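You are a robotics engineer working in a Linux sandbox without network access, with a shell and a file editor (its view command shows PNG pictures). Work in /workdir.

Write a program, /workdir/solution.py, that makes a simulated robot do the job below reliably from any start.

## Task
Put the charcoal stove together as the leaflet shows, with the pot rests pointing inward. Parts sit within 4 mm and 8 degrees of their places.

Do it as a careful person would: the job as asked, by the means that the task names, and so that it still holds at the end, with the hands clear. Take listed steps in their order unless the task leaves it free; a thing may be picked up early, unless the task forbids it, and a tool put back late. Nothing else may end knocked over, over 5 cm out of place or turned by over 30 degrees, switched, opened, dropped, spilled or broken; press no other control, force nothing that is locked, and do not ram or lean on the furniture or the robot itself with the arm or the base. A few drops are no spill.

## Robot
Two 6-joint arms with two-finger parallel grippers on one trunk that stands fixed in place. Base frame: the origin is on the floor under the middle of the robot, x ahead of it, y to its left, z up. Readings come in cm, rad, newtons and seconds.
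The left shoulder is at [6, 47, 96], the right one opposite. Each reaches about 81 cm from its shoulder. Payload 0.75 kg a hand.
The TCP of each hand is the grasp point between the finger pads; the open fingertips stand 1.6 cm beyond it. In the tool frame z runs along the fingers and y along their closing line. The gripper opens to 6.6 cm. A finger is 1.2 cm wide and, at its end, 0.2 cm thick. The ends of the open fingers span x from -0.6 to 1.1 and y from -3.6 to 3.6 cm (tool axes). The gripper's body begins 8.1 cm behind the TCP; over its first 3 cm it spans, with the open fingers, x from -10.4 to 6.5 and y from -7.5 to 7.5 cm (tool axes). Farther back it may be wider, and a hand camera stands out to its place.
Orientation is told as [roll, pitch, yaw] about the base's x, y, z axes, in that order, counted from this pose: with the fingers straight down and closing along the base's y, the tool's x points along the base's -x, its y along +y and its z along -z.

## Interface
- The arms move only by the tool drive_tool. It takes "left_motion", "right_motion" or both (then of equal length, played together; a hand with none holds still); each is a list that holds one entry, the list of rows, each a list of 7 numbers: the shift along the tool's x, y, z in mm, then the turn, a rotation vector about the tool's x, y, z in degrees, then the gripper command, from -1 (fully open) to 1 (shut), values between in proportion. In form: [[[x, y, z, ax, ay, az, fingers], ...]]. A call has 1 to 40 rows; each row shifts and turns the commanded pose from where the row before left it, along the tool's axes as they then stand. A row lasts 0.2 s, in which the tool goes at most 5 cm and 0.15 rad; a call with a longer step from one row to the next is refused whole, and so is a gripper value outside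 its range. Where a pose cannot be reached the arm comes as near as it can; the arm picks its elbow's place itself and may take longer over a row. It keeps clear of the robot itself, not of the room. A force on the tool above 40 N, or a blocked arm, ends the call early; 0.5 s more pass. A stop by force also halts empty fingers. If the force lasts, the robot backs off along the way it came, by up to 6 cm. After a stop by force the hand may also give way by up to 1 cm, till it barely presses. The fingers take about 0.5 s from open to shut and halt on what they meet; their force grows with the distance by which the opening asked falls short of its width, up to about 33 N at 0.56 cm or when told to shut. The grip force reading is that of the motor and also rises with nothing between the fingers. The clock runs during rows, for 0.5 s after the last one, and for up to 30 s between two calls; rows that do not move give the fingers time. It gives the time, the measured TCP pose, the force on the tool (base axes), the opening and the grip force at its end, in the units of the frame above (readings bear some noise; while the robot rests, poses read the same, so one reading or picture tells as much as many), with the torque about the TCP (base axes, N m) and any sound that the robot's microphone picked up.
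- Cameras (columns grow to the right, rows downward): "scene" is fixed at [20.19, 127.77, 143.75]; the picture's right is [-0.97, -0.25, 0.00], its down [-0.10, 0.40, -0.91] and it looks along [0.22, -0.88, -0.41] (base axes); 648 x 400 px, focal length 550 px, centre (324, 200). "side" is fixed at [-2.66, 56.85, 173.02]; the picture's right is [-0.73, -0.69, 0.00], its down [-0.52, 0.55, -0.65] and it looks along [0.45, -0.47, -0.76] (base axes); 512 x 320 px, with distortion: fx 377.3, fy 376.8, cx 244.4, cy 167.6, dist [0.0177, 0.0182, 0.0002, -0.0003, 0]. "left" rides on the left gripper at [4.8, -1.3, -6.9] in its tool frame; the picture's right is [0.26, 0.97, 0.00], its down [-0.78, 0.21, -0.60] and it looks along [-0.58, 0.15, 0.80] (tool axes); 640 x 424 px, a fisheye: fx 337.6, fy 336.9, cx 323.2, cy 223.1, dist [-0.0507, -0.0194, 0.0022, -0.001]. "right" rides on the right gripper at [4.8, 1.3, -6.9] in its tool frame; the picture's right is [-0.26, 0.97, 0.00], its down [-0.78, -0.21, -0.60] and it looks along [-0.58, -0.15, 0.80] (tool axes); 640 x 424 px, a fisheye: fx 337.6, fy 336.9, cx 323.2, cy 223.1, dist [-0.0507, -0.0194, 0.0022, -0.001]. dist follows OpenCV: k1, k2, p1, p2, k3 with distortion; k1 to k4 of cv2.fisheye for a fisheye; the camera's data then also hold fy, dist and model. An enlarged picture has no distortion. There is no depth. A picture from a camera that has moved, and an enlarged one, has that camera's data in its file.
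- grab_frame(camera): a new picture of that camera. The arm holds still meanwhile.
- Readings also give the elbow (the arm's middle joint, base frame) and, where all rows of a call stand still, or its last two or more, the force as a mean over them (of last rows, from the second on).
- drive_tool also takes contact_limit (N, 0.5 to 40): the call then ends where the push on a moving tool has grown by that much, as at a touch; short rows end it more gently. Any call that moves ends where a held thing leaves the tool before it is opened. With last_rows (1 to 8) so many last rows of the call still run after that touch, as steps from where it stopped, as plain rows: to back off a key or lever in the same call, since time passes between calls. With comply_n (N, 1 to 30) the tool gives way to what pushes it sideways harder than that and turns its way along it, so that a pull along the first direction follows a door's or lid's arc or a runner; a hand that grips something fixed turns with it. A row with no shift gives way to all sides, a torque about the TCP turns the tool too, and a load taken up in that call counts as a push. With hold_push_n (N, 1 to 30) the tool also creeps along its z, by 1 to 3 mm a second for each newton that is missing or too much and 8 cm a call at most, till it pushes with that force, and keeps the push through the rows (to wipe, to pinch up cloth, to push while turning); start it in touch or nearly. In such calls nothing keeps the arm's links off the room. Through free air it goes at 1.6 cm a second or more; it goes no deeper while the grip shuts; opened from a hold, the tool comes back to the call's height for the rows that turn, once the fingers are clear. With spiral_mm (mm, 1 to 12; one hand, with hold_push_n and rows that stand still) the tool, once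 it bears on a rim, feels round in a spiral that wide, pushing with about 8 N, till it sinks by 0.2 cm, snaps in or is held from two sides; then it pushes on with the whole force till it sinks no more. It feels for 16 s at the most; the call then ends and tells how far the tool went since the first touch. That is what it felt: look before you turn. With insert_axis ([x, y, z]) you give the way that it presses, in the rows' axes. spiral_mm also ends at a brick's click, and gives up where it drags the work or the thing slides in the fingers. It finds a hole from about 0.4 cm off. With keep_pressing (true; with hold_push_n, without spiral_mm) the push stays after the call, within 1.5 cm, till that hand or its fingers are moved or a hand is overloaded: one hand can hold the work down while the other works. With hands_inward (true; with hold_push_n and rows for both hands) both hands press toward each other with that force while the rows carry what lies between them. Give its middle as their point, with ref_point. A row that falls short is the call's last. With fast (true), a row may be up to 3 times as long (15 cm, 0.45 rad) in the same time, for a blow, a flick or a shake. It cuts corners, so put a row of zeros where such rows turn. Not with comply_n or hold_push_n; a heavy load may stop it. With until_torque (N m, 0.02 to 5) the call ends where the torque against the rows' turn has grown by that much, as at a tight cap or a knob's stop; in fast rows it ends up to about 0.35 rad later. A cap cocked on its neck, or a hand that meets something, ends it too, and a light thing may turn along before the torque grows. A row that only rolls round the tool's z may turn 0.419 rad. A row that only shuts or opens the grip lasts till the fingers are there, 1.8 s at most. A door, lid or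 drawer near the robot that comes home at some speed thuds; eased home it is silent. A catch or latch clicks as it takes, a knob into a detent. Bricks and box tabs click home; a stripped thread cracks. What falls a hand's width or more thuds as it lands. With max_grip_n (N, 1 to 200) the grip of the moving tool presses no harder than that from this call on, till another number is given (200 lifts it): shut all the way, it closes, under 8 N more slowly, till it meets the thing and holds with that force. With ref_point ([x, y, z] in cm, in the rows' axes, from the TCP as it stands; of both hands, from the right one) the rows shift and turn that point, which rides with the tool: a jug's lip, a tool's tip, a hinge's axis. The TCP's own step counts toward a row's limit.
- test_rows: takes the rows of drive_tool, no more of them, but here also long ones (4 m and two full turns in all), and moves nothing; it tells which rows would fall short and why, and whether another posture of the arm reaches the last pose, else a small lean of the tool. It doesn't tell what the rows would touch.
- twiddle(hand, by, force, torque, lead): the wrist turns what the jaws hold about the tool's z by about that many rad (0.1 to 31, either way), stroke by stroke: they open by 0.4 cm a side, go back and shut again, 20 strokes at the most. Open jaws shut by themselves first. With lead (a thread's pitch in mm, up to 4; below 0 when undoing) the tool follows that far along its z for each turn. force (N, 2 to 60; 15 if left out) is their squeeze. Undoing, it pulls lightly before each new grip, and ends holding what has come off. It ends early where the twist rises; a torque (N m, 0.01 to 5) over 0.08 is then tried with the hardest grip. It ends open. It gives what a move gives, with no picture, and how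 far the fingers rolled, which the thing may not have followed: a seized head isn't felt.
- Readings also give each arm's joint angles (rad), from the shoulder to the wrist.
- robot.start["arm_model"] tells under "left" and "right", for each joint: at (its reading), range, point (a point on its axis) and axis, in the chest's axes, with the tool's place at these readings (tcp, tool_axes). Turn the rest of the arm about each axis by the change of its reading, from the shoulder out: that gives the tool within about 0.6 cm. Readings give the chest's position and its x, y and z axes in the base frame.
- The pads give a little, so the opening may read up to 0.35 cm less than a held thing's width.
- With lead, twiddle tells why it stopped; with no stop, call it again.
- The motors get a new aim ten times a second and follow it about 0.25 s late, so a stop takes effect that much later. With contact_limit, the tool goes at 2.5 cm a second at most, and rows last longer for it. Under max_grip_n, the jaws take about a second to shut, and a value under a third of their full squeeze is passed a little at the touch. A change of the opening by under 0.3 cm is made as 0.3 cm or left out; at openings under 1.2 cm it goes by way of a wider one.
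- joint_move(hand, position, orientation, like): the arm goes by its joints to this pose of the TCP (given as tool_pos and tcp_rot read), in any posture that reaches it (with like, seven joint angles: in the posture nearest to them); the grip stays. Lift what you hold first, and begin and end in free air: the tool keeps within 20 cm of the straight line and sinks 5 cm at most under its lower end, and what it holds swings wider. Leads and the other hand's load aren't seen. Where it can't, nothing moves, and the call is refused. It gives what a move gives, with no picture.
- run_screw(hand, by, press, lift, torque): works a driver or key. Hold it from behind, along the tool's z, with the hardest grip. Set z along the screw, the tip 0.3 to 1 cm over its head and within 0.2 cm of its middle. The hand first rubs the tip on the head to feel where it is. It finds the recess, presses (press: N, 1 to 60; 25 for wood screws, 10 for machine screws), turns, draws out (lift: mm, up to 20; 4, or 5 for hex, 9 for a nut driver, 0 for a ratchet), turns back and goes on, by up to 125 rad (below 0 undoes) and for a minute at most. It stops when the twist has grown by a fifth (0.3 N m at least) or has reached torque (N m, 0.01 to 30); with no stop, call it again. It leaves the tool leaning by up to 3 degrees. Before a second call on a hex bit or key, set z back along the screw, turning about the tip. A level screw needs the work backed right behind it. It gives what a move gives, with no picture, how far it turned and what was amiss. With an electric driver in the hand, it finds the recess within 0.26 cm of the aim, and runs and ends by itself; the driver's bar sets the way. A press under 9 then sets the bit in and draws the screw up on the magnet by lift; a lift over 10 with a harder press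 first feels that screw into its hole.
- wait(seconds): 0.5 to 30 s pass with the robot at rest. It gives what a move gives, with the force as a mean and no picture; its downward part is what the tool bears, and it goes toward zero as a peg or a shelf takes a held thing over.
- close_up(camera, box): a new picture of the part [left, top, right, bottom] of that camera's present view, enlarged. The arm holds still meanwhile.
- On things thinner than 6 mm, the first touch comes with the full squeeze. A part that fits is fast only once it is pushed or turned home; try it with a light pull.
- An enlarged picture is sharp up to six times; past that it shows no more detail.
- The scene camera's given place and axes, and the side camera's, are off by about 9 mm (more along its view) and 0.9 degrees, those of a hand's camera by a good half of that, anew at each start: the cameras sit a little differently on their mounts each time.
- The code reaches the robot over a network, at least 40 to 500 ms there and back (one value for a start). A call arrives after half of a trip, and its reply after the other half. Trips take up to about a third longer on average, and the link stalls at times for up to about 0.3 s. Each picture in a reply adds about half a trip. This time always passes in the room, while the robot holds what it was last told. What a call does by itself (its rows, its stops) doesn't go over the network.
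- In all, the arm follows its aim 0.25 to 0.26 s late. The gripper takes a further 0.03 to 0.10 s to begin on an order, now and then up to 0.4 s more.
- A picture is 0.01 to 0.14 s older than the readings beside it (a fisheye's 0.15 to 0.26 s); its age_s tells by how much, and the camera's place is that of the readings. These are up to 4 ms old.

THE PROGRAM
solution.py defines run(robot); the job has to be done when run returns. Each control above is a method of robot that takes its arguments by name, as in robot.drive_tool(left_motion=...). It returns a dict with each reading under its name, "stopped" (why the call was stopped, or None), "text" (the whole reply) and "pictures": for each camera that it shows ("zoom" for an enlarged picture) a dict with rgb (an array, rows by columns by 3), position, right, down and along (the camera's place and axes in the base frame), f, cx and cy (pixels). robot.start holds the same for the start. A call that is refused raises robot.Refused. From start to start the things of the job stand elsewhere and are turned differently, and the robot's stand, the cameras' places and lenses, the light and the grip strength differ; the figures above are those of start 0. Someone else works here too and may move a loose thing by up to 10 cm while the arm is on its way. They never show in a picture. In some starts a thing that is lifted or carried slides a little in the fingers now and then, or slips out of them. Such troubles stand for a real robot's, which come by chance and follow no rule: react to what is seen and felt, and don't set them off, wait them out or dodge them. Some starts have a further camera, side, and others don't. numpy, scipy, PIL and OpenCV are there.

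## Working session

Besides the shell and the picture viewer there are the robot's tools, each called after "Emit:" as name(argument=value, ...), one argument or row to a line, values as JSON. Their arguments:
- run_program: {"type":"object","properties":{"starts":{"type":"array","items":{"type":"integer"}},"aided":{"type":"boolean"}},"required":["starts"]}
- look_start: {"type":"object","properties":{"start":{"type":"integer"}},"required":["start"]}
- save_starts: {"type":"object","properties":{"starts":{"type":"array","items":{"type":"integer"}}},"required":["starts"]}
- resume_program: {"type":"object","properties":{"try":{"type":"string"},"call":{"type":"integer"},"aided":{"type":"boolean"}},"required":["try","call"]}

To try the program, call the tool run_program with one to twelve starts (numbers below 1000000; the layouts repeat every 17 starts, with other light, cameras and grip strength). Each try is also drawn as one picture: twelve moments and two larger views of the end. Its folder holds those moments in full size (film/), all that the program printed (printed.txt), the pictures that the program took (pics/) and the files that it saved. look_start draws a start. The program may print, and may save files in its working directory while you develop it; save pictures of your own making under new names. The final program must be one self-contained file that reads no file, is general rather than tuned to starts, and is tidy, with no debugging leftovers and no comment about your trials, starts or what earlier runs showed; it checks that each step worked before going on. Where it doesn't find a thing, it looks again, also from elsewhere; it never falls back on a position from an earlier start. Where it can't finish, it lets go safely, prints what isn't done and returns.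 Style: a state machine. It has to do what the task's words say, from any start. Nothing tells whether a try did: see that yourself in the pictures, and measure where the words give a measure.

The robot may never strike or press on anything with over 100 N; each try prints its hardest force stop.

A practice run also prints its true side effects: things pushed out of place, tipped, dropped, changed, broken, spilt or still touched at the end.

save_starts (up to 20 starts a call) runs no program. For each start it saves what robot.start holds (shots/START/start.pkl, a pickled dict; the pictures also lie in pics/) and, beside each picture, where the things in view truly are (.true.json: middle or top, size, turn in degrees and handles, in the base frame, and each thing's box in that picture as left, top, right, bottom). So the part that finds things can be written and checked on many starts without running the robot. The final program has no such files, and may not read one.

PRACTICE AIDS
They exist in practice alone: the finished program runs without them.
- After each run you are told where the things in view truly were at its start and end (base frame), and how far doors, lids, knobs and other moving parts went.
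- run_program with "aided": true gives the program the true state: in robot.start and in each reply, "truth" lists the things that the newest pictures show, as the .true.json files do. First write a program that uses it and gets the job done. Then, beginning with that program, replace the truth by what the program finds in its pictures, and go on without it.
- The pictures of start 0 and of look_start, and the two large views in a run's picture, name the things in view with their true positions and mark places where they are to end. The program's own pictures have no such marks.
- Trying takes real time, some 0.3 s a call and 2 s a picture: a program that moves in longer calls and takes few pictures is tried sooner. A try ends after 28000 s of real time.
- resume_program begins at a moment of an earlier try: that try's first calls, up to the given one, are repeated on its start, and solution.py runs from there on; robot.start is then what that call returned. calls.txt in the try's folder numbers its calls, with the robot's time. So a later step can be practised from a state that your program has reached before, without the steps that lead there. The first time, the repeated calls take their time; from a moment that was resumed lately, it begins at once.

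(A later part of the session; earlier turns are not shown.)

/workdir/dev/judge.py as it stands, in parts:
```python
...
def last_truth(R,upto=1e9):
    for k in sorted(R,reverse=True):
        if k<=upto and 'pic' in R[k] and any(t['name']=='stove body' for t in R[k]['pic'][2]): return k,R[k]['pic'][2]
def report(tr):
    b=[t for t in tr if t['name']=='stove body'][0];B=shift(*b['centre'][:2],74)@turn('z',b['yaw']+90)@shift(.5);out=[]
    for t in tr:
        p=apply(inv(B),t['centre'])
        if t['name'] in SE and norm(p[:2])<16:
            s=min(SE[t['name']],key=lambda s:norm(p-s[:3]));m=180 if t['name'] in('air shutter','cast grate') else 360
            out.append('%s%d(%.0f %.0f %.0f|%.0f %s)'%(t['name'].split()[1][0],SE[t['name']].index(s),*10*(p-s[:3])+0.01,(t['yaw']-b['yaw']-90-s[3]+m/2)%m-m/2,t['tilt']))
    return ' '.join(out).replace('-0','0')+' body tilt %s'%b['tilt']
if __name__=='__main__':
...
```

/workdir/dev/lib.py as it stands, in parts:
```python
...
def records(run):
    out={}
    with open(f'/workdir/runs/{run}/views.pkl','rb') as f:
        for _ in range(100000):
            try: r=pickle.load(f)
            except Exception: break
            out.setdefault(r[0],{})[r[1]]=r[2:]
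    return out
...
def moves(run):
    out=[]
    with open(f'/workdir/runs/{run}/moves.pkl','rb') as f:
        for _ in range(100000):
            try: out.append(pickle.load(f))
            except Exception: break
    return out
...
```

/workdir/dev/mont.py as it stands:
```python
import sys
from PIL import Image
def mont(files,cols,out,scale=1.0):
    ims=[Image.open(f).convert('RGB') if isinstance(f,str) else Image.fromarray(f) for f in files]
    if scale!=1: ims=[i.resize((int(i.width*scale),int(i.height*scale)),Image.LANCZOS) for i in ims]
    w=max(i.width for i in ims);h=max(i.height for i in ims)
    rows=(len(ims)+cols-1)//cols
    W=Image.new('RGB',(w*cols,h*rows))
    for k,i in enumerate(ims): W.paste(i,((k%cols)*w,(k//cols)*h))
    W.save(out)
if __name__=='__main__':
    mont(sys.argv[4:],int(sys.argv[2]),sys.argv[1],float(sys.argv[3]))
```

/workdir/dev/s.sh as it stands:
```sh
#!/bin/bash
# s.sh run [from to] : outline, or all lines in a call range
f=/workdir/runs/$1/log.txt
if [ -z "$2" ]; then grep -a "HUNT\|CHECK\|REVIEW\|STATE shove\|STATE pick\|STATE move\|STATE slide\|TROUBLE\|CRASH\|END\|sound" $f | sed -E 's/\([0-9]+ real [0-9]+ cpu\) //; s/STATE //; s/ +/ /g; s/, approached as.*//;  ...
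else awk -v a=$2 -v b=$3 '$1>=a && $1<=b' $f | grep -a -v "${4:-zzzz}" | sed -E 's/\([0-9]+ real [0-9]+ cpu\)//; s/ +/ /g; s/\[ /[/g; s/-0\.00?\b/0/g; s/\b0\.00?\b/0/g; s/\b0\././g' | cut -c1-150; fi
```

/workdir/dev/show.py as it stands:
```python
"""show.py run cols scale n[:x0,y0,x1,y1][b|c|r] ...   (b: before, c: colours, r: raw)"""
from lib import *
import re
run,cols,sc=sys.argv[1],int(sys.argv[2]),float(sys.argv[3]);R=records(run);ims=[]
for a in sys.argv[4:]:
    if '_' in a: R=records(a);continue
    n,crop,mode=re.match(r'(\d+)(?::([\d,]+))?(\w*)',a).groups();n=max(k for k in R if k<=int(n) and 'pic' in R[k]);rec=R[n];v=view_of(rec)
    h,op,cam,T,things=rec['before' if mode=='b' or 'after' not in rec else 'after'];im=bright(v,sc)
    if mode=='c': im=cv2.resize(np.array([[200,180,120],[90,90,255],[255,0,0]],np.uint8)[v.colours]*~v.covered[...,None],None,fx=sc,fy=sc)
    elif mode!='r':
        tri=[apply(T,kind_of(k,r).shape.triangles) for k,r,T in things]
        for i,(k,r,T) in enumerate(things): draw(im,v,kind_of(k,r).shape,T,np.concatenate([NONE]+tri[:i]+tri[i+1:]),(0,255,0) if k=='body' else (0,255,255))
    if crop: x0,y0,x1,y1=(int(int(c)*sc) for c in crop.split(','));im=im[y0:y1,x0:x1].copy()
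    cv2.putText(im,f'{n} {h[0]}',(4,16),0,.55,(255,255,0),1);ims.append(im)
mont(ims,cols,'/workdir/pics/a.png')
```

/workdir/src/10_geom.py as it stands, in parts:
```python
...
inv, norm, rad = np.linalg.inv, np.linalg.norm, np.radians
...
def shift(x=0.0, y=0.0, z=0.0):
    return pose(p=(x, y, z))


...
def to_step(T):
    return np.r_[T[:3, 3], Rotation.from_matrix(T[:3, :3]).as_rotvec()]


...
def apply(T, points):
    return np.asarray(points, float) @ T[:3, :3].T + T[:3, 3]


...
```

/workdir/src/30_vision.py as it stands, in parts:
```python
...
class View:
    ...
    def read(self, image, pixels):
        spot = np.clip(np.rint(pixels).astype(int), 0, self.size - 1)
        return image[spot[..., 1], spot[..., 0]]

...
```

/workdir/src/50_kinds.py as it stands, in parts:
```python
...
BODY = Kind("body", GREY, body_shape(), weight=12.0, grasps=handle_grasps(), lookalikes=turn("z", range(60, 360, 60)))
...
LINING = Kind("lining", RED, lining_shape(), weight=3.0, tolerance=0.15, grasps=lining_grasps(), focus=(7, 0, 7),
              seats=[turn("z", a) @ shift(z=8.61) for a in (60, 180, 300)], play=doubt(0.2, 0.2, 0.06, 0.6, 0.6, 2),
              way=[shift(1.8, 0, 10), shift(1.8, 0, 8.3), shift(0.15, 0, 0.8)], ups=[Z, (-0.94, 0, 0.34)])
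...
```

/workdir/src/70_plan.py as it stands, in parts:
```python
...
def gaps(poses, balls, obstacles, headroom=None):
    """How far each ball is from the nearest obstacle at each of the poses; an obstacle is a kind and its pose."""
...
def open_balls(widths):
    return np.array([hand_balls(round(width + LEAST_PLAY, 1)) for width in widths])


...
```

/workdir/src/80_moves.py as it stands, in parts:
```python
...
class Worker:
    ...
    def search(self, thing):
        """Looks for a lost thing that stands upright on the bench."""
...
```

Emit:
run_program(
  starts=[15,19,25,26,28,29,30,31,32,33],
  aided=true,
)

```text
start 15: the program ran to its end; ended at 962 s after 545 calls; force stops 0; side effects: none; picture: runs/026_start15/film.png
truly, at the start (base frame, cm): ash pan middle [40.0, -32.2, 75.2], turned -173.0 degrees; air shutter middle [47.0, -40.0, 78.9], turned -90.0 degrees; cast grate middle [40.7, -8.1, 75.2], turned -69.0 degrees; clay lining middle [63.2, 17.9, 77.8], turned -68.0 degrees; clay lining middle [59.1, 35.7, 77.8], turned -143.0 degrees; clay lining middle [42.6, 20.5, 77.8], turned 19.0 degrees; pot rest middle [63.4, -29.0, 78.5], turned 0.0 degrees; pot rest middle [63.4, -35.0, 78.5], turned 0.0 degrees; pot rest middle [63.4, -41.0, 78.5], turned 0.0 degrees; stove body middle [63.5, -5.0, 81.3], turned -90.0 degrees
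truly, at the end (base frame, cm): ash pan middle [40.2, -1.5, 77.4], turned -147.0 degrees; air shutter middle [37.3, 2.7, 79.9], turned -147.0 degrees; cast grate middle [44.2, -7.8, 83.2], turned 33.0 degrees; clay lining middle [40.9, -13.7, 86.4], turned -119.0 degrees; clay lining middle [40.5, -2.1, 86.4], turned 123.0 degrees; clay lining middle [50.7, -7.6, 86.4], turned 2.0 degrees; pot rest middle [35.5, -8.2, 88.7], turned -177.0 degrees; pot rest middle [48.8, -15.0, 88.7], turned -57.0 degrees; pot rest middle [48.0, -0.2, 88.7], turned 63.0 degrees
Trouble: stopped in row 2 (left hand): the held thing left the tool; the commanded pose is now the measured one
Trouble: stopped in row 6 (left hand): the held thing left the tool; the commanded pose is now the measured one
The stove is put together.

start 19: the program ran to its end; ended at 894 s after 510 calls; force stops 0; side effects: none; picture: runs/026_start19/film.png
truly, at the start (base frame, cm): ash pan middle [36.7, -26.6, 75.2], turned -77.0 degrees; air shutter middle [42.0, -40.0, 78.9], turned -90.0 degrees; cast grate middle [38.2, 13.1, 75.2], turned -49.0 degrees; clay lining middle [64.2, 14.3, 77.8], turned -88.0 degrees; clay lining middle [61.5, 34.3, 77.8], turned 72.0 degrees; clay lining middle [37.8, 36.0, 77.8], turned -1.0 degrees; pot rest middle [58.4, -29.0, 78.5], turned 0.0 degrees; pot rest middle [58.4, -35.0, 78.5], turned 0.0 degrees; pot rest middle [58.4, -41.0, 78.5], turned 0.0 degrees; stove body middle [58.5, -5.0, 81.3], turned -90.0 degrees
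truly, at the end (base frame, cm): ash pan middle [34.1, -3.3, 77.4], turned -132.0 degrees; air shutter middle [30.2, 0.0, 79.9], turned -131.0 degrees; cast grate middle [39.6, -8.2, 83.2], turned 49.0 degrees; clay lining middle [38.3, -14.7, 86.4], turned -101.0 degrees; clay lining middle [46.0, -6.4, 86.4], turned 16.0 degrees; clay lining middle [34.6, -4.0, 86.4], turned 141.0 degrees; pot rest middle [31.4, -11.0, 88.7], turned -161.0 degrees; pot rest middle [46.0, -13.9, 88.7], turned -41.0 degrees; pot rest middle [41.2, 0.1, 88.7], turned 79.0 degrees
Trouble: stopped in row 10 (right hand): the held thing left the tool; the commanded pose is now the measured one
Trouble: stopped in row 6 (right hand): the held thing left the tool; the commanded pose is now the measured one
Trouble: stopped in row 6 (right hand): the held thing left the tool; the commanded pose is now the measured one
The stove is put together.

start 25: the program ran to its end; ended at 1060 s after 593 calls; force stops 0; side effects: none; picture: runs/026_start25/film.png
truly, at the start (base frame, cm): ash pan middle [63.6, -27.6, 75.2], turned -4.0 degrees; air shutter middle [37.0, -35.0, 78.9], turned -90.0 degrees; cast grate middle [30.2, 4.9, 75.2], turned 84.0 degrees; clay lining middle [67.1, 21.6, 77.8], turned -110.0 degrees; clay lining middle [62.9, 38.2, 77.8], turned -65.0 degrees; clay lining middle [35.7, 30.6, 77.8], turned 90.0 degrees; pot rest middle [53.4, -24.0, 78.5], turned 0.0 degrees; pot rest middle [53.4, -30.0, 78.5], turned 0.0 degrees; pot rest middle [53.4, -36.0, 78.5], turned 0.0 degrees; stove body middle [53.5, 0.0, 81.3], turned -90.0 degrees
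truly, at the end (base frame, cm): ash pan middle [30.0, -8.2, 77.4], turned -54.0 degrees; air shutter middle [25.9, -11.0, 79.9], turned 126.0 degrees; cast grate middle [36.0, -3.6, 83.2], turned 127.0 degrees; clay lining middle [30.5, -7.5, 86.4], turned -146.0 degrees; clay lining middle [42.0, -6.4, 86.4], turned -24.0 degrees; clay lining middle [35.0, 2.9, 86.4], turned 99.0 degrees; pot rest middle [36.9, -12.2, 88.7], turned -84.0 degrees; pot rest middle [42.8, 1.4, 88.7], turned 36.0 degrees; pot rest middle [28.0, -0.3, 88.7], turned 156.0 degrees
Trouble: the lining isn't where it was
The stove is put together.

start 26: the program ran to its end; ended at 719 s after 530 calls; force stops 0; side effects: none; picture: runs/026_start26/film.png
truly, at the start (base frame, cm): ash pan middle [32.2, -14.2, 75.2], turned 178.0 degrees; air shutter middle [37.0, -35.0, 78.9], turned -90.0 degrees; cast grate middle [33.7, 22.1, 75.2], turned -81.0 degrees; clay lining middle [59.7, 24.5, 77.8], turned 103.0 degrees; clay lining middle [62.4, 38.6, 77.8], turned -96.0 degrees; clay lining middle [36.4, 46.2, 77.8], turned 158.0 degrees; pot rest middle [53.4, -24.0, 78.5], turned 0.0 degrees; pot rest middle [53.4, -30.0, 78.5], turned 0.0 degrees; pot rest middle [53.4, -36.0, 78.5], turned 0.0 degrees; stove body middle [53.5, 0.0, 81.3], turned -90.0 degrees
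truly, at the end (base frame, cm): ash pan middle [30.5, -7.1, 77.4], turned -55.0 degrees; air shutter middle [26.4, -10.1, 79.9], turned 125.0 degrees; cast grate middle [36.7, -2.9, 83.2], turned 125.0 degrees; clay lining middle [42.6, -5.9, 86.4], turned -27.0 degrees; clay lining middle [31.2, -6.7, 86.4], turned -147.0 degrees; clay lining middle [35.7, 3.7, 86.4], turned 98.0 degrees; pot rest middle [43.6, 2.0, 88.7], turned 35.0 degrees; pot rest middle [37.4, -11.5, 88.7], turned -85.0 degrees; pot rest middle [28.8, 0.7, 88.7], turned 155.0 degrees
The stove is put together.

start 28: the program ran to its end; ended at 689 s after 457 calls; force stops 0; side effects: none; picture: runs/026_start28/film.png
truly, at the start (base frame, cm): ash pan middle [39.6, -6.5, 75.2], turned -2.0 degrees; air shutter middle [42.0, -30.0, 78.9], turned -90.0 degrees; cast grate middle [35.9, 24.9, 75.2], turned -76.0 degrees; clay lining middle [63.1, 27.7, 77.8], turned 94.0 degrees; clay lining middle [53.3, 49.2, 77.8], turned -8.0 degrees; clay lining middle [34.8, 47.3, 77.8], turned 160.0 degrees; pot rest middle [58.4, -19.0, 78.5], turned 0.0 degrees; pot rest middle [58.4, -25.0, 78.5], turned 0.0 degrees; pot rest middle [58.4, -31.0, 78.5], turned 0.0 degrees; stove body middle [58.5, 5.0, 81.3], turned -90.0 degrees
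truly, at the end (base frame, cm): ash pan middle [35.5, -14.2, 77.4], turned -31.0 degrees; air shutter middle [32.7, -18.5, 79.9], turned -31.0 degrees; cast grate middle [39.1, -7.6, 83.2], turned 149.0 degrees; clay lining middle [45.8, -7.8, 86.4], turned -1.0 degrees; clay lining middle [35.6, -13.3, 86.4], turned -122.0 degrees; clay lining middle [35.8, -2.1, 86.4], turned 119.0 degrees; pot rest middle [43.3, -15.2, 88.7], turned -61.0 degrees; pot rest middle [30.5, -7.7, 88.7], turned 179.0 degrees; pot rest middle [43.5, -0.4, 88.7], turned 59.0 degrees
Trouble: the fingers don't get round the body
The stove is put together.

start 29: the program ran to its end; ended at 904 s after 537 calls; force stops 0; side effects: none; picture: runs/026_start29/film.png
truly, at the start (base frame, cm): ash pan middle [32.6, -12.7, 75.2], turned 169.0 degrees; air shutter middle [37.0, -35.0, 78.9], turned -90.0 degrees; cast grate middle [32.3, 20.8, 75.2], turned 4.0 degrees; clay lining middle [55.1, 19.1, 77.8], turned -90.0 degrees; clay lining middle [65.3, 37.5, 77.8], turned 71.0 degrees; clay lining middle [44.9, 44.7, 77.8], turned -93.0 degrees; pot rest middle [53.4, -24.0, 78.5], turned 0.0 degrees; pot rest middle [53.4, -30.0, 78.5], turned 0.0 degrees; pot rest middle [53.4, -36.0, 78.5], turned 0.0 degrees; stove body middle [53.5, 0.0, 81.3], turned -90.0 degrees
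truly, at the end (base frame, cm): ash pan middle [29.9, -1.8, 77.4], turned -136.0 degrees; air shutter middle [26.5, 2.0, 79.9], turned -135.0 degrees; cast grate middle [35.1, -6.8, 83.2], turned -136.0 degrees; clay lining middle [33.6, -13.2, 86.4], turned -106.0 degrees; clay lining middle [41.7, -5.1, 86.4], turned 16.0 degrees; clay lining middle [30.7, -2.0, 86.4], turned 132.0 degrees; pot rest middle [41.3, -13.0, 88.7], turned -45.0 degrees; pot rest middle [26.9, -9.1, 88.7], turned -165.0 degrees; pot rest middle [37.5, 1.4, 88.7], turned 75.0 degrees
Trouble: stopped in row 6 (left hand): the held thing left the tool; the commanded pose is now the measured one
Trouble: stopped in row 9 (right hand): the held thing left the tool; the commanded pose is now the measured one
The stove is put together.

start 30: the program ran to its end; ended at 674 s after 456 calls; force stops 0; side effects: none; picture: runs/026_start30/film.png
truly, at the start (base frame, cm): ash pan middle [35.8, -23.2, 75.2], turned -81.0 degrees; air shutter middle [37.0, -35.0, 78.9], turned -90.0 degrees; cast grate middle [39.3, 25.4, 75.2], turned -99.0 degrees; clay lining middle [56.6, 26.3, 77.8], turned 97.0 degrees; clay lining middle [51.0, 42.5, 77.8], turned 142.0 degrees; clay lining middle [31.2, 43.2, 77.8], turned 27.0 degrees; pot rest middle [53.4, -24.0, 78.5], turned 0.0 degrees; pot rest middle [53.4, -30.0, 78.5], turned 0.0 degrees; pot rest middle [53.4, -36.0, 78.5], turned 0.0 degrees; stove body middle [53.5, 0.0, 81.3], turned -90.0 degrees
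truly, at the end (base frame, cm): ash pan middle [29.4, -7.6, 77.4], turned -54.0 degrees; air shutter middle [25.3, -10.7, 79.9], turned 126.0 degrees; cast grate middle [35.4, -3.5, 83.2], turned 125.0 degrees; clay lining middle [34.6, 3.1, 86.4], turned 98.0 degrees; clay lining middle [41.3, -6.3, 86.4], turned -24.0 degrees; clay lining middle [30.0, -7.1, 86.4], turned -146.0 degrees; pot rest middle [36.2, -12.1, 88.7], turned -84.0 degrees; pot rest middle [27.6, 0.0, 88.7], turned 156.0 degrees; pot rest middle [42.5, 1.5, 88.7], turned 36.0 degrees
Trouble: stopped in row 6 (right hand): the held thing left the tool; the commanded pose is now the measured one
Trouble: stopped in row 6 (right hand): the held thing left the tool; the commanded pose is now the measured one
The stove is put together.

start 31: the program ran to its end; ended at 784 s after 507 calls; force stops 0; side effects: none; picture: runs/026_start31/film.png
truly, at the start (base frame, cm): ash pan middle [63.1, -34.0, 75.2], turned 2.0 degrees; air shutter middle [37.0, -35.0, 78.9], turned -90.0 degrees; cast grate middle [31.0, 7.3, 75.2], turned -105.0 degrees; clay lining middle [65.5, 23.9, 77.8], turned 100.0 degrees; clay lining middle [53.6, 39.7, 77.8], turned 51.0 degrees; clay lining middle [33.2, 36.9, 77.8], turned -115.0 degrees; pot rest middle [53.4, -24.0, 78.5], turned 0.0 degrees; pot rest middle [53.4, -30.0, 78.5], turned 0.0 degrees; pot rest middle [53.4, -36.0, 78.5], turned 0.0 degrees; stove body middle [53.5, 0.0, 81.3], turned -90.0 degrees
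truly, at the end (base frame, cm): ash pan middle [31.3, -2.8, 77.4], turned -135.0 degrees; air shutter middle [27.6, 0.6, 79.9], turned 46.0 degrees; cast grate middle [36.4, -8.0, 83.2], turned 45.0 degrees; clay lining middle [34.8, -14.5, 86.4], turned -104.0 degrees; clay lining middle [31.6, -3.6, 86.4], turned 136.0 degrees; clay lining middle [42.8, -6.0, 86.4], turned 19.0 degrees; pot rest middle [28.1, -10.4, 88.7], turned -164.0 degrees; pot rest middle [42.5, -14.2, 88.7], turned -44.0 degrees; pot rest middle [38.5, 0.2, 88.7], turned 76.0 degrees
The stove is put together.

start 32: the program ran to its end; ended at 1123 s after 630 calls; force stops 0; side effects: none; picture: runs/026_start32/film.png
truly, at the start (base frame, cm): ash pan middle [40.0, -32.2, 75.2], turned -173.0 degrees; air shutter middle [47.0, -40.0, 78.9], turned -90.0 degrees; cast grate middle [40.7, -8.1, 75.2], turned -69.0 degrees; clay lining middle [63.2, 17.9, 77.8], turned -68.0 degrees; clay lining middle [59.1, 35.7, 77.8], turned -143.0 degrees; clay lining middle [42.6, 20.5, 77.8], turned 19.0 degrees; pot rest middle [63.4, -29.0, 78.5], turned 0.0 degrees; pot rest middle [63.4, -35.0, 78.5], turned 0.0 degrees; pot rest middle [63.4, -41.0, 78.5], turned 0.0 degrees; stove body middle [63.5, -5.0, 81.3], turned -90.0 degrees
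truly, at the end (base frame, cm): ash pan middle [40.6, -1.7, 77.4], turned -144.0 degrees; air shutter middle [37.4, 2.3, 79.9], turned -144.0 degrees; cast grate middle [44.8, -7.9, 83.2], turned 35.0 degrees; clay lining middle [41.0, -2.6, 86.4], turned 127.0 degrees; clay lining middle [41.9, -13.7, 86.4], turned -115.0 degrees; clay lining middle [51.2, -7.1, 86.4], turned 7.0 degrees; pot rest middle [36.2, -8.7, 88.7], turned -174.0 degrees; pot rest middle [49.7, -14.8, 88.7], turned -54.0 degrees; pot rest middle [48.3, 0.0, 88.7], turned 66.0 degrees
Trouble: the lining isn't where it was
Trouble: no free way for the left hand
The stove is put together.

start 33: the program ran to its end; ended at 721 s after 503 calls; force stops 0; side effects: none; picture: runs/026_start33/film.png
truly, at the start (base frame, cm): ash pan middle [38.5, -9.5, 75.2], turned 6.0 degrees; air shutter middle [42.0, -30.0, 78.9], turned -90.0 degrees; cast grate middle [35.8, 14.4, 75.2], turned 142.0 degrees; clay lining middle [67.8, 26.9, 77.8], turned -92.0 degrees; clay lining middle [60.0, 37.8, 77.8], turned -84.0 degrees; clay lining middle [46.6, 56.1, 77.8], turned 22.0 degrees; pot rest middle [58.4, -19.0, 78.5], turned 0.0 degrees; pot rest middle [58.4, -25.0, 78.5], turned 0.0 degrees; pot rest middle [58.4, -31.0, 78.5], turned 0.0 degrees; stove body middle [58.5, 5.0, 81.3], turned -90.0 degrees
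truly, at the end (base frame, cm): ash pan middle [33.9, -2.0, 77.4], turned -125.0 degrees; air shutter middle [29.7, 0.9, 79.9], turned -125.0 degrees; cast grate middle [39.8, -6.3, 83.2], turned 55.0 degrees; clay lining middle [39.5, -12.9, 86.4], turned -94.0 degrees; clay lining middle [34.3, -2.6, 86.4], turned 147.0 degrees; clay lining middle [45.9, -3.5, 86.4], turned 26.0 degrees; pot rest middle [32.2, -9.9, 88.7], turned -155.0 degrees; pot rest middle [47.0, -11.2, 88.7], turned -35.0 degrees; pot rest middle [40.7, 2.3, 88.7], turned 85.0 degrees
The stove is put together.
```

```bash
cd /workdir; cp -r src bak/src_026; dev/py judge.py $(ls runs | grep ^026) | sed 's/026_start//; s/ body tilt/ b/'; for s in 15 19 25 28 29 30 32; do echo "== $s"; dev/s.sh 026_start$s | grep -v "HUNT\|REVIEW\|CHECK" | grep -B1 -A2 TROUBLE | sed 's/stopped in//; s/the held thing//; s/ \+/ /g' | cut -c1-110; done
```

```text
15 544 p0(0 2 0|0 0) s0(0 1 0|0 0) g0(1 1 0|0 0) l2(-1 -1 0|-2 0) l1(-1 1 0|0 0) l0(1 0 0|-1 0) r2(0 1 0|0 2) r0(-1 1 0|0 2) r1(1 0 0|0 2) b 0
19 509 p0(0 1 0|-1 0) s0(0 1 0|0 0) g0(0 0 0|0 0) l2(0 0 0|0 0) l0(3 -1 0|-3 0) l1(1 -1 0|2 0) r2(0 0 0|0 2) r0(-1 -1 0|0 2) r1(1 -1 0|0 2) b 0
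25 591 p0(0 -2 0|0 0) s0(1 0 0|0 0) g0(1 0 0|1 0) l1(0 1 0|-2 0) l2(0 0 0|0 0) l0(-1 2 0|3 0) r2(1 0 0|0 2) r0(-1 1 0|0 2) r1(-1 -1 0|0 2) b 0
26 528 p0(0 1 0|0 0) s0(0 0 0|0 0) g0(1 0 0|0 0) l2(-1 -2 0|-2 0) l1(0 0 0|-2 0) l0(-3 2 0|3 0) r0(-1 0 0|0 2) r2(0 0 0|0 2) r1(0 -1 0|0 2) b 0
28 456 p0(1 -3 0|0 0) s0(0 -1 0|0 0) g0(2 1 0|0 0) l2(1 -1 0|0 0) l1(1 1 0|-1 0) l0(-1 0 0|0 0) r2(1 0 0|0 2) r1(0 -1 0|0 2) r0(0 0 0|0 2) b 0
29 536 p0(0 -2 0|-1 0) s0(1 1 0|0 0) g0(-1 -1 0|-1 0) l2(0 1 0|-1 0) l0(0 1 0|1 0) l1(-1 2 0|-3 0) r0(0 -1 0|0 2) r2(0 0 0|0 2) r1(1 -1 0|0 2) b 0
30 454 p0(1 2 0|0 0) s0(1 1 0|0 0) g0(0 0 0|-1 0) l0(-1 1 0|2 0) l2(-2 0 0|0 0) l1(1 3 0|-2 0) r2(-1 1 0|0 2) r1(1 -1 0|0 2) r0(0 -1 0|0 2) b 0
31 506 p0(0 3 0|-1 0) s0(1 2 0|0 0) g0(-1 1 0|-1 0) l2(0 1 0|0 0) l1(0 0 0|0 0) l0(-2 3 0|3 0) r2(-1 1 0|0 2) r0(0 -1 0|0 2) r1(1 0 0|0 2) b 0
32 629 p0(1 3 0|0 0) s0(0 0 0|0 0) g0(1 0 0|-1 0) l1(2 1 0|1 0) l2(-2 0 0|-1 0) l0(0 0 0|1 0) r2(1 1 0|0 2) r0(0 -1 0|0 2) r1(1 0 0|0 2) b 0
33 502 p0(0 1 0|0 0) s0(0 0 0|0 0) g0(-1 -1 0|0 0) l2(2 1 0|1 0) l1(-1 -2 0|2 0) l0(0 0 0|1 0) r2(1 1 0|0 2) r0(0 0 0|0 2) r1(0 0 0|0 2) b 0
== 15
162 301s move_body (340 real 38 cpu)
191 349s TROUBLE row 2 (left hand): left the tool
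197 366s move_body (397 real 41 cpu)
241 447s pick grate right to body [0. 0. 9.] cost 0.1 at [ 56.9 -53.9 75.3] tilt 10 [ 0. -0.2 2.8]
--
339 612s pick lining left to body [ 3. -6. 13.] cost 6.8 at [63.2 17.5 77.9] tilt 62 [ 8.2 -4.6 7.5]
356 641s TROUBLE row 6 (left hand): left the tool
365 668s pick lining left to body [ 3. -6. 13.] cost 8.8 at [62.5 18.1 77.9] tilt 63 [ 8.2 -4.6 7.5]
408 744s pick pot rest right to body [-4. -8. 15.] cost 1.1 at [ 63. -29.5 78.5] tilt 13 [-1.2 0. 6.9]
== 19
132 213s move_body (266 real 30 cpu)
154 258s TROUBLE row 10 (right hand): left the tool
160 273s move_body (323 real 35 cpu)
194 342s pick grate left to body [0. 0. 9.] cost 2.1 at [38.6 13.1 75.2] tilt 30 [0.8 0. 2.5]
--
384 652s pick pot rest right to body [ 9. 0. 15.] cost 0.8 at [ 58.6 -35.3 78.3] tilt 23 [-1.4 0. 6.8]
400 676s TROUBLE row 6 (right hand): left the tool
409 701s pick pot rest right to body [ 9. 0. 15.] cost 1.0 at [ 58.6 -35.2 78.2] tilt 13 [-1.2 0. 6.9]
419 729s TROUBLE row 6 (right hand): left the tool
428 754s pick pot rest right to body [ 9. 0. 15.] cost 1.6 at [ 58.5 -35.2 78.3] tilt 3 [-1. 0. 7.]
469 820s pick pot rest right to body [-4. 8. 15.] cost 2.6 at [ 58.5 -41.3 78.4] tilt 22 [-3.1 0. 6.8]
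== 25
337 571s pick lining left to BENCH [61. 42. 4.] cost 14.8 at [63.6 37.7 77.8] tilt 36 [ 9.5 -0.2 7.7]
340 580s TROUBLE the lining isn't where it was
391 728s pick lining left to BENCH [55. 42. 4.] cost 21.7 at [72.1 32.9 76. ] tilt 52 [ 6.5 -6.8 7.3]
418 787s pick lining left to body [ 3. -6. 13.] cost 6.9 at [55.2 42.1 77.8] tilt 62 [8.2 4.6 7.5]
== 28
131 203s move_body (248 real 29 cpu)
141 222s TROUBLE the fingers don't get round the body
146 232s move_body (277 real 33 cpu)
182 299s pick grate left to body [0. 0. 9.] cost 1.1 at [36.5 24.8 75.3] tilt 30 [ 0. -0.8 2.5]
== 29
209 329s pick lining left to body [-7. 0. 13.] cost 2.5 at [44.8 45.3 77.8] tilt 21 [ 9.4 -0.5 7.7]
219 347s TROUBLE row 6 (left hand): left the tool
228 371s pick lining left to BENCH [44. 40. 4.] cost 17.5 at [44.2 41.3 76. ] tilt 64 [ 5.4 -7.7 7.4]
250 428s pick lining left to body [-7. 0. 13.] cost 2.5 at [44.5 40.5 77.8] tilt 21 [ 9.4 -1.2 7.7]
--
453 709s !! sound thud, thud
454 710s TROUBLE row 9 (right hand): left the tool
475 787s pick pot rest right to BENCH [ 52. -50. 3.] cost 30.3 at [ 40.3 -44.6 74.4] tilt 30 [-5.3 1.2 5.7]
498 837s pick pot rest right to body [-4. 8. 15.] cost 6.7 at [ 52. -49.6 77. ] tilt 60 [-3.3 0. 6.6]
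== 30
299 419s pick pot rest right to body [-4. -8. 15.] cost 0.4 at [ 54.1 -23.8 78.5] tilt 3 [-1. 0. 7.]
309 437s TROUBLE row 6 (right hand): left the tool
318 458s pick pot rest right to body [-4. -8. 15.] cost 0.4 at [ 54. -23.7 78.5] tilt 13 [-1.2 0. 6.9]
351 510s pick pot rest right to body [-4. 8. 15.] cost 0.8 at [ 54. -29.8 78.6] tilt 13 [-1.2 0. 6.9]
361 524s TROUBLE row 6 (right hand): left the tool
370 548s pick pot rest right to body [-4. 8. 15.] cost 1.0 at [ 54. -29.7 78.5] tilt 8 [-0.9 0. 7. ]
406 605s pick pot rest right to body [ 9. 0. 15.] cost 2.1 at [ 54. -35.8 78.7] tilt 23 [-3.1 0. 6.8]
== 32
323 492s pick lining left to BENCH [60. 16. 4.] cost 13.8 at [63.3 17.6 78. ] tilt 36 [ 8.5 -4.2 7.7]
327 505s TROUBLE the lining isn't where it was
375 652s shove (766 real 88 cpu)
405 718s shove (845 real 111 cpu)
425 786s pick lining left to BENCH [49. 28. 2.] cost 41.1 at [65.9 9.8 76.2] tilt 64 [ 4.6 -6.2 3.1]
440 821s TROUBLE no free way for the left hand
453 852s pick lining left to BENCH [49. 27. 4.] cost 15.9 at [49. 28.7 76.3] tilt 55 [6.2 6.8 6.9]
478 907s pick lining left to body [-7. 0. 13.] cost 2.6 at [49.1 27. 77.9] tilt 21 [ 9.4 -1.2 7.7]
```

```bash
cd /workdir; cat dev/judge.py | tail -12; for s in 19 26 31 30 29 25; do echo "$s: $(dev/s.sh 026_start$s | grep -a "CHECK lining\|REVIEW lining" | sed -E 's/^([0-9]+) [0-9]+s (.)[A-Z]+ lining/\1\2/; s/\|.* (.*)\]/|\1]/; s/0\./\./g' | tr '\n' ' ')"; done; dev/s.sh 026_start28 131 141 'see' | cut -c1-100
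```

```text
def report(tr):
    b=[t for t in tr if t['name']=='stove body'][0];B=shift(*b['centre'][:2],74)@turn('z',b['yaw']+90)@shift(.5);out=[]
    for t in tr:
        p=apply(inv(B),t['centre'])
        if t['name'] in SE and norm(p[:2])<16:
            s=min(SE[t['name']],key=lambda s:norm(p-s[:3]));m=180 if t['name'] in('air shutter','cast grate') else 360
            out.append('%s%d(%.0f %.0f %.0f|%.0f %s)'%(t['name'].split()[1][0],SE[t['name']].index(s),*10*(p-s[:3])+0.01,(t['yaw']-b['yaw']-90-s[3]+m/2)%m-m/2,t['tilt']))
    return ' '.join(out).replace('-0','0')+' body tilt %s'%b['tilt']
if __name__=='__main__':
  for a in sys.argv[1:]:
    run,*n=a.split(':');R=records(run)
    for u in n or [1e9]: k,tr=last_truth(R,int(u));print(run,k,report(tr))
19: 268C 1 [.00 .10 .02|2.1] 301C 0 [.10 -.31 .01|-2.7] 344C 2 [.06 .03 .07|.2] 509R 1 [-.02 .08 .07|2.3] 509R 0 [.10 -.27 .12|-2.2] 509R 2 [.06 .01 .10|.1] 
26: 235C 0 [.18 .29 -.00|2.2] 268C 1 [.04 -.12 .08|-2.0] 304C 2 [.11 -.22 .05|-1.8] 528R 2 [.03 -.21 .04|-2.2] 528R 1 [.06 -.10 .11|-2.1] 528R 0 [.19 .31 .03|2.6] 
31: 273C 1 [.06 .10 .03|.6] 308C 0 [.21 .29 .04|2.8] 372C 2 [.09 .06 .02|-.6] 506R 2 [.07 .06 .07|.1] 506R 0 [.19 .30 .05|3.2] 506R 1 [.02 .10 .06|.3] 
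30: 236C 0 [.17 .17 -.01|2.1] 267C 1 [.03 -.25 .05|-1.4] 299C 2 [-.11 -.14 .07|.2] 454R 0 [.16 .21 .01|2.2] 454R 2 [-.15 -.19 .12|.1] 454R 1 [.07 -.30 .09|-1.5] 
29: 283C 1 [.09 -.21 .02|-2.2] 320C 0 [.17 -.13 .01|.2] 367C 2 [-.01 .12 .06|-.8] 536R 0 [.12 .07 .07|1.8] 536R 1 [.09 -.21 .12|-2.4] 536R 2 [-.05 .09 .10|-.4] 
25: 296C 0 [.12 .13 -.01|2.0] 337C 1 [.10 -.16 .09|-2.1] 458C 2 [.18 -.10 .05|-.4] 591R 0 [.12 .18 .09|2.4] 591R 2 [.16 -.08 .10|-.4] 591R 1 [.12 -.15 .12|-2.0] 
131 203s CHECK shutter 0 [.12 -.03 .07|.1 1.8 0]
131 203s STATE choose 
131 203s STATE move_body 
132 209s move r [20.7 -46. 109.1] err [-.31 . .09] F [1. 1. 2.]
133 211s fingers [('r', 3.0, 3.0, .1)]
134 216s move r [53.9 -8.5 89.2] err [-.48 .86 -.21] F [-6. -9. 2.]
136 218s move r [56.5 -8.8 87.9] err [-.2 .45 .67] F [-10. -9. 9.]
137 218s off beside 1.64 short 2.52
138 220s move r [59.3 -8.8 86.4] err [-.07 -.12 -.76] F [-8. -7. 2.]
139 220s off beside 1.56 short .33
140 222s move r [60.5 -8.6 86.6] err [-.05 -.24 -.64] F [-10. -7. .]
141 222s off beside 1.34 short .30
141 222s TROUBLE the fingers don't get round the body
141 222s STATE recover 
```

```bash
cd /workdir/dev; cat > l_rel.py <<'E'
from lib import *
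import re
for run in sorted(glob.glob('/workdir/runs/%s*'%sys.argv[1])):
    run=run.split('/')[-1];R=records(run);L=open(f'/workdir/runs/{run}/log.txt').read();M=moves(run)
    for b in L.split('STATE pick')[1:]:
        h=b.split('\n')[0];c=re.search(r'(\d+) \d+s CHECK lining (\w+) \[(.*)\|.* (.*)\]',b)
        if 'lining' not in h or not c: continue
        n=int(re.findall(r'(\d+) \d+s +see . lining .*grip',b)[-1]);th=R[n]['after'][4];B=th[0][2]
        S,T=min(((S,inv(B)@T) for S in LINING.seats for k,_,T in th if k=='lining' and (inv(B)@T)[2,3]>8.61-9),key=lambda x:norm(apply(B@x[1],LINING.middle))+9*norm(apply(x[0]-x[1],LINING.middle))*(norm(apply(x[0]-x[1],LINING.middle))>3))
        D=inv(S)@T;t=re.search(r'tilt (\d+) \[(.*)\]',h);F=[m for m in M if m[0]<n][-1][-2]
        print(run[9:],c[2],'t'+t[1],'y'+t[2].split()[1],'held',(10*(apply(D,LINING.middle)-LINING.middle)).round().astype(int),np.degrees(to_step(D)[3:]).round().astype(int),'F%.0f'%norm(F),'->',(10*np.array(c[3].split(),float)[:2]).round().astype(int),c[4])
E
./py l_rel.py 026 | sed 's/ \+/ /g; s/\[ /[/g'
```

```text
15 1 t21 y-0.5 held [2 0 7] [0 0 0] F2 -> [2 0] 0.7
15 0 t62 y4.6 held [2 0 0] [0 0 1] F4 -> [1 -1] -0.3
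15 2 t63 y-4.6 held [2 0 0] [0 0 1] F2 -> [2 0] -1.2
19 1 t21 y-0.5 held [0 1 9] [0 0 0] F2 -> [0 1] 2.1
19 0 t62 y-0.1 held [2 -4 6] [0 0 -1] F2 -> [1 -3] -2.7
19 2 t62 y-4.6 held [0 1 0] [0 0 2] F10 -> [1 0] 0.2
25 0 t21 y0.5 held [2 0 7] [0 0 0] F3 -> [1 1] 2.0
25 1 t36 y-1. held [1 0 8] [0 0 0] F2 -> [1 -2] -2.1
25 2 t62 y4.6 held [1 1 0] [0 0 2] F3 -> [2 -1] -0.4
26 0 t21 y-3.3 held [1 0 5] [0 0 0] F3 -> [2 3] 2.2
26 1 t36 y-1. held [1 0 8] [0 0 0] F2 -> [0 -1] -2.0
26 2 t62 y4.6 held [2 3 0] [0 0 2] F3 -> [1 -2] -1.8
28 0 t21 y-3.3 held [1 -2 9] [0 0 1] F2 -> [0 2] -0.3
28 1 t62 y-4.6 held [0 2 0] [0 0 0] F3 -> [0 -2] -1.2
28 2 t62 y4.6 held [0 2 0] [0 0 0] F2 -> [0 1] -0.2
29 1 t21 y-1.2 held [3 0 10] [0 0 0] F3 -> [1 -2] -2.2
29 0 t49 y0.5 held [3 -1 6] [0 0 0] F2 -> [2 -1] 0.2
29 2 t62 y-3.6 held [1 -2 0] [0 0 -2] F5 -> [0 1] -0.8
30 0 t21 y0.5 held [1 -1 8] [0 0 0] F3 -> [2 2] 2.1
30 1 t36 y-1. held [0 -1 8] [0 0 0] F2 -> [0 -2] -1.4
30 2 t62 y4.6 held [2 2 0] [0 0 2] F2 -> [-1 -1] 0.2
31 1 t21 y-0.5 held [1 1 9] [0 0 0] F2 -> [1 1] 0.6
31 0 t49 y1.3 held [4 2 7] [0 0 0] F2 -> [2 3] 2.8
31 2 t25 y-0.1 held [1 0 8] [0 0 1] F2 -> [1 1] -0.6
32 2 t62 y-4.6 held [0 -1 6] [0 0 0] F3 -> [0 -1] -0.8
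32 0 t62 y3.6 held [-2 0 5] [0 0 0] F4 -> [-1 1] 1.5Traceback (most recent call last):
  File "/workdir/dev/l_rel.py", line 8, in <module>
    n=int(re.findall(r'(\d+) \d+s +see . lining .*grip',b)[-1]);th=R[n]['after'][4];B=th[0][2]
          ~~~~~~~~~~~~~~~~~~~~~~~~~~~~~~~~~~~~~~~~~~~~~~~~^^^^
IndexError: list index out of range
```

```bash
cd /workdir/dev; cat > /tmp/t.py <<'E'
from lib import *
k=LINING;ok=np.nonzero(np.isfinite(k.blindness))[0]
for z in (.8,.5,.35):
    tools=k.seats[0]@shift(.15*z/.8,0,z)@k.grasps[ok]
    g=gaps(tools,open_balls(k.widths[ok]),[(BODY,np.eye(4))]).min(-1).reshape(7,11,2).min(2)
    print(z,g[0],g[5])
E
./py /tmp/t.py; ./py show.py 026_start28 2 0.8 135 137 139 141
```

```text
0.8 [-1.43  0.19  0.21  0.15  0.25  0.29  0.2   0.18  0.13  0.2  -1.31] [-0.19  0.17  0.2   0.14  0.2   0.34  0.21  0.17  0.26  0.15  0.2 ]
0.5 [-1.5   0.01  0.03  0.    0.09 -0.   -0.01  0.05 -0.02  0.01 -1.39] [-0.27 -0.02  0.04  0.03 -0.04  0.12  0.01  0.01  0.03 -0.05  0.03]
0.35 [-1.52 -0.03  0.01 -0.03 -0.02 -0.01 -0.    0.   -0.06 -0.02 -1.41] [-0.34 -0.06  0.   -0.01 -0.04  0.03  0.01 -0.03 -0.01 -0.05  0.04]
```

View /workdir/pics/a.png

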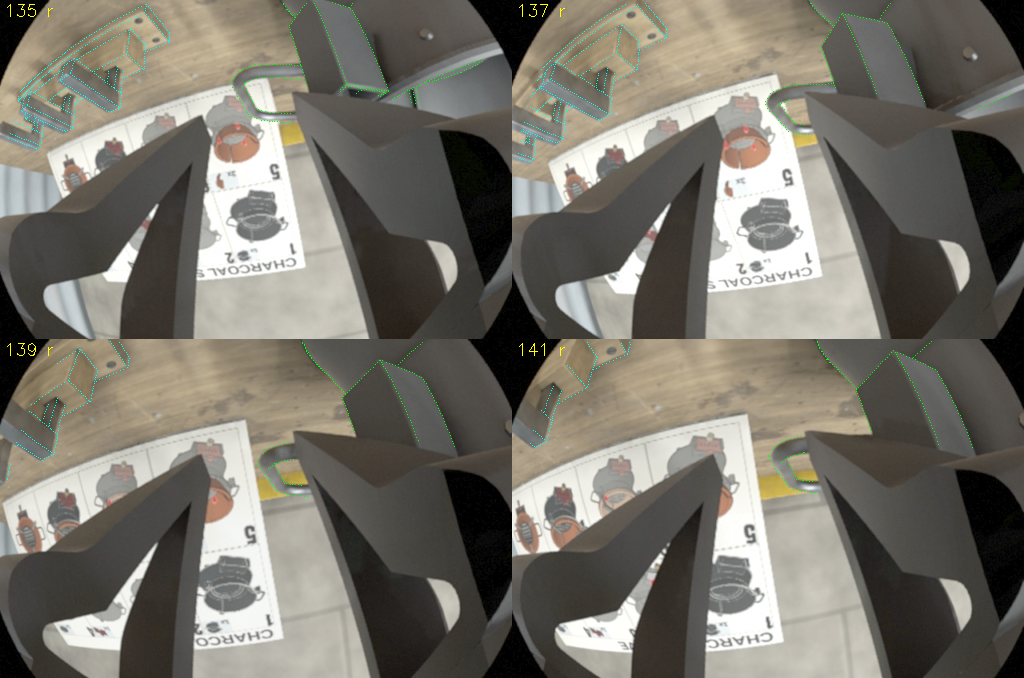

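```bash
cd /workdir; python3 - <<'E'
import json,glob
for f in glob.glob('/workdir/shots/0/pics/*scene*true.json')+glob.glob('/workdir/start0/pics/*scene*.json'): d=json.load(open(f));print(f,list(d), [list(t) for t in d.get('things',[])][:1])
E
head -8 dev/judge.py | cut -c1-260; cat > /tmp/t.py <<'E'
from judge import *
out=[]
for run in sorted(glob.glob('/workdir/runs/02[2456]*')):
    run=run.split('/')[-1]
    if 'put together' not in open(f'/workdir/runs/{run}/printed.txt').read(): continue
    k,tr=last_truth(records(run),1e9);c=np.mean([t['centre'] for t in tr if t['name']=='pot rest'],0);r=[t for t in tr if t['name']=='pot rest']
    a0=np.degrees(np.angle(sum(complex(*(t['centre']-c)[:2])**3 for t in r)))/3
    for t in tr:
        if t['name']=='clay lining':
            p=complex(*(t['centre']-c)[:2]);a=(np.degrees(np.angle(p))-a0)%120-60;out.append((abs(p)*np.cos(rad(a)),abs(abs(p)*np.sin(rad(a)))))
out=np.array(out);print(len(out),np.percentile(out,[0,10,25,50,75,90,100],axis=0).T);print(out[np.argsort(-out[:,1])[:10]].T)
E
dev/py /tmp/t.py
```

```text
/workdir/shots/0/pics/000_scene.true.json ['time_s', 'things'] [['name', 'centre', 'size', 'yaw', 'tilt', 'foot_top_z', 'box']]
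/workdir/start0/pics/000_scene.json ['position', 'right', 'down', 'along', 'f', 'cx', 'cy', 'age_s'] []
"""judge.py run... : true seat errors (aided runs), with my last estimate beside them (body frame)"""
from lib import *
SE={'ash pan':[(-7.4,0,3.4,-90)],'air shutter':[(-12.5,0,5.9,-90)],'cast grate':[(0,0,9.25,-90)],
 'clay lining':[(6.6*np.cos(rad(a)),6.6*np.sin(rad(a)),12.4,a) for a in (60,180,300)],'pot rest':[(8.65*np.cos(rad(a)),8.65*np.sin(rad(a)),14.7,a) for a in (0,120,240)]}
def last_truth(R,upto=1e9):
    for k in sorted(R,reverse=True):
        if k<=upto and 'pic' in R[k] and any(t['name']=='stove body' for t in R[k]['pic'][2]): return k,R[k]['pic'][2]
def report(tr):
54 [[6.32 6.41 6.5  6.57 6.67 6.72 6.78]
 [0.   0.01 0.05 0.1  0.16 0.24 0.36]]
[[6.72 6.77 6.72 6.69 6.49 6.75 6.67 6.32 6.68 6.54]
 [0.36 0.34 0.31 0.3  0.24 0.24 0.23 0.23 0.2  0.19]]
```

```bash
cd /workdir; wc -l src/*.py; cat dev/build.sh; cat src/75_station.py
```

```text
   223 src/10_geom.py
    96 src/20_shapes.py
   230 src/30_vision.py
   196 src/40_arm.py
   182 src/50_kinds.py
   428 src/60_world.py
   159 src/65_hunt.py
   266 src/70_plan.py
    71 src/75_station.py
   244 src/80_moves.py
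   270 src/90_job.py
  2365 total
#!/bin/bash
# usage: [LIMIT=s] [STOP=expr] [RESUME="('011_start0',55)"] dev/build.sh [final]
cd /workdir; tar czf bak/src_$(date +%d%H%M%S).tgz src; cat src/*.py > solution.py
if [ "$1" != final ]; then cat dev/wrap.py $EXTRA >> solution.py; echo "LIMIT=${LIMIT:-2400}; STOP=\"${STOP}\"; RESUME=${RESUME:-None}" >> solution.py; fi
python3 -m py_compile solution.py && wc -l solution.py


# ---------------------------------------------------------------- where the body should stand

MIRROR = np.diag([1.0, -1, 1, 1])


@functools.cache
def seat_tools(kind, seat):
    """The tool's ways to a seat that pass the parts fitted before, in the body's frame; the cost and grasp of each."""
    fitted = [(BODY, np.eye(4))] + [(other, T) for other in LEAFLET[:LEAFLET.index(kind) + 1] for T in other.seats
                                    if T is not kind.seats[seat]]
    tools = tools_along(kind.seats[seat] @ kind.way @ kind.twins[:, None], kind.grasps)
    cost = crowding(tools, open_balls(kind.widths)[:, None], fitted).max(-1) + kind.blindness
    total = cost + kind.weakness + 2 * slant_cost(tools)
    good = np.nonzero(total < total.min() + 6.5)
    return tools[good], cost[good], good[1]


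def work_cost(planner, stations, kinds):
    """How hard it is to fill the free seats of these kinds with the body at each of the stations."""
    world, total = planner.world, np.zeros(len(stations))
    for kind in kinds:
        starts, table = [planner.pick_costs(thing) for thing in world.loose(kind)], []
        for seat in world.free_seats(kind):
            tools, cost, grasps = seat_tools(kind, seat)
            ends = cost + np.concatenate([np.stack([reach_cost(hand, some[:, None, None] @ tools)
                                                    for hand in world.hands], axis=1)
                                          for some in np.array_split(stations, 10)])
            regrasp = kind.regrasp_cost * (3 - 2 * np.eye(2)) + ends.min(2)[..., None]
            table.append([np.minimum((start[:, grasps] + ends).min((1, 2)), (start.min(1) + regrasp).min((1, 2)))
                          .clip(0, 50) for start in np.minimum(starts, 25)])
        total += np.min([sum(row[k] for row, k in zip(table, order))
                         for order in itertools.permutations(range(len(table)))], axis=0)
    return total


def handle_holds(planner, way):
    """The cost of carrying the body along a way, and each hand's grasp of a handle."""
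    world, total, holds = planner.world, 0.0, {}
    for hand in world.hands:
        grasps = BODY.grasps if world.body.pose[1, 1] * hand.arm.sign < 0 else MIRROR @ BODY.grasps @ MIRROR
        cost = planner.effort(hand, way[None, ::-1], grasps, BODY.widths, [])[0] + BODY.weakness
        cost += crowding(way[0] @ grasps, open_balls(BODY.widths), placed(world.known()))
        total, holds[hand] = total + cost.min(), grasps[cost.argmin()]
    return total, holds


def way_to_station(planner, kinds):
    """The body's way to where the seats of these kinds are in good reach, or None if it may as well stay."""
    world, here = planner.world, planner.world.body.pose
    spots = np.mgrid[36:52:2, -8:9:2, 0:1].reshape(3, -1).T
    spots = apply(world.bench.pose, spots[KDTree(world.off_bench).query(spots)[0] > 12])
    stations = np.array([here] + [shift(*spot) @ turn("z", yaw_of(here) + yaw)
                                  for spot in spots for yaw in range(-63, 64, 9)])
    cost = work_cost(planner, stations, kinds)
    cost[1:] += [3 + 0.2 * norm((T - here)[:3, 3]) + 0.03 * angle_between(T, here) for T in stations[1:]]
    found = [(cost[0], None)]
    for k in np.argsort(cost)[:60]:
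        way = np.array([blend(here, stations[k], t) for t in np.linspace(0, 1, 5)])
        blocking = in_the_way(world, [(BODY, T) for T in way])
        if all(thing.kind in LEAFLET for thing in blocking):
            found.append((cost[k] + 4 * len(blocking) + 0.35 * handle_holds(planner, way)[0], way))
    return min(found, key=first)[1]


def in_the_way(world, swept):
    """The things on the bench that these shapes would come too near."""
    tree = KDTree(footprint(swept))
    return [thing for thing in world.known(world.body)
            if thing.parent is not world.body and tree.query(footprint(placed([thing])))[0].min() < 1.8]
```

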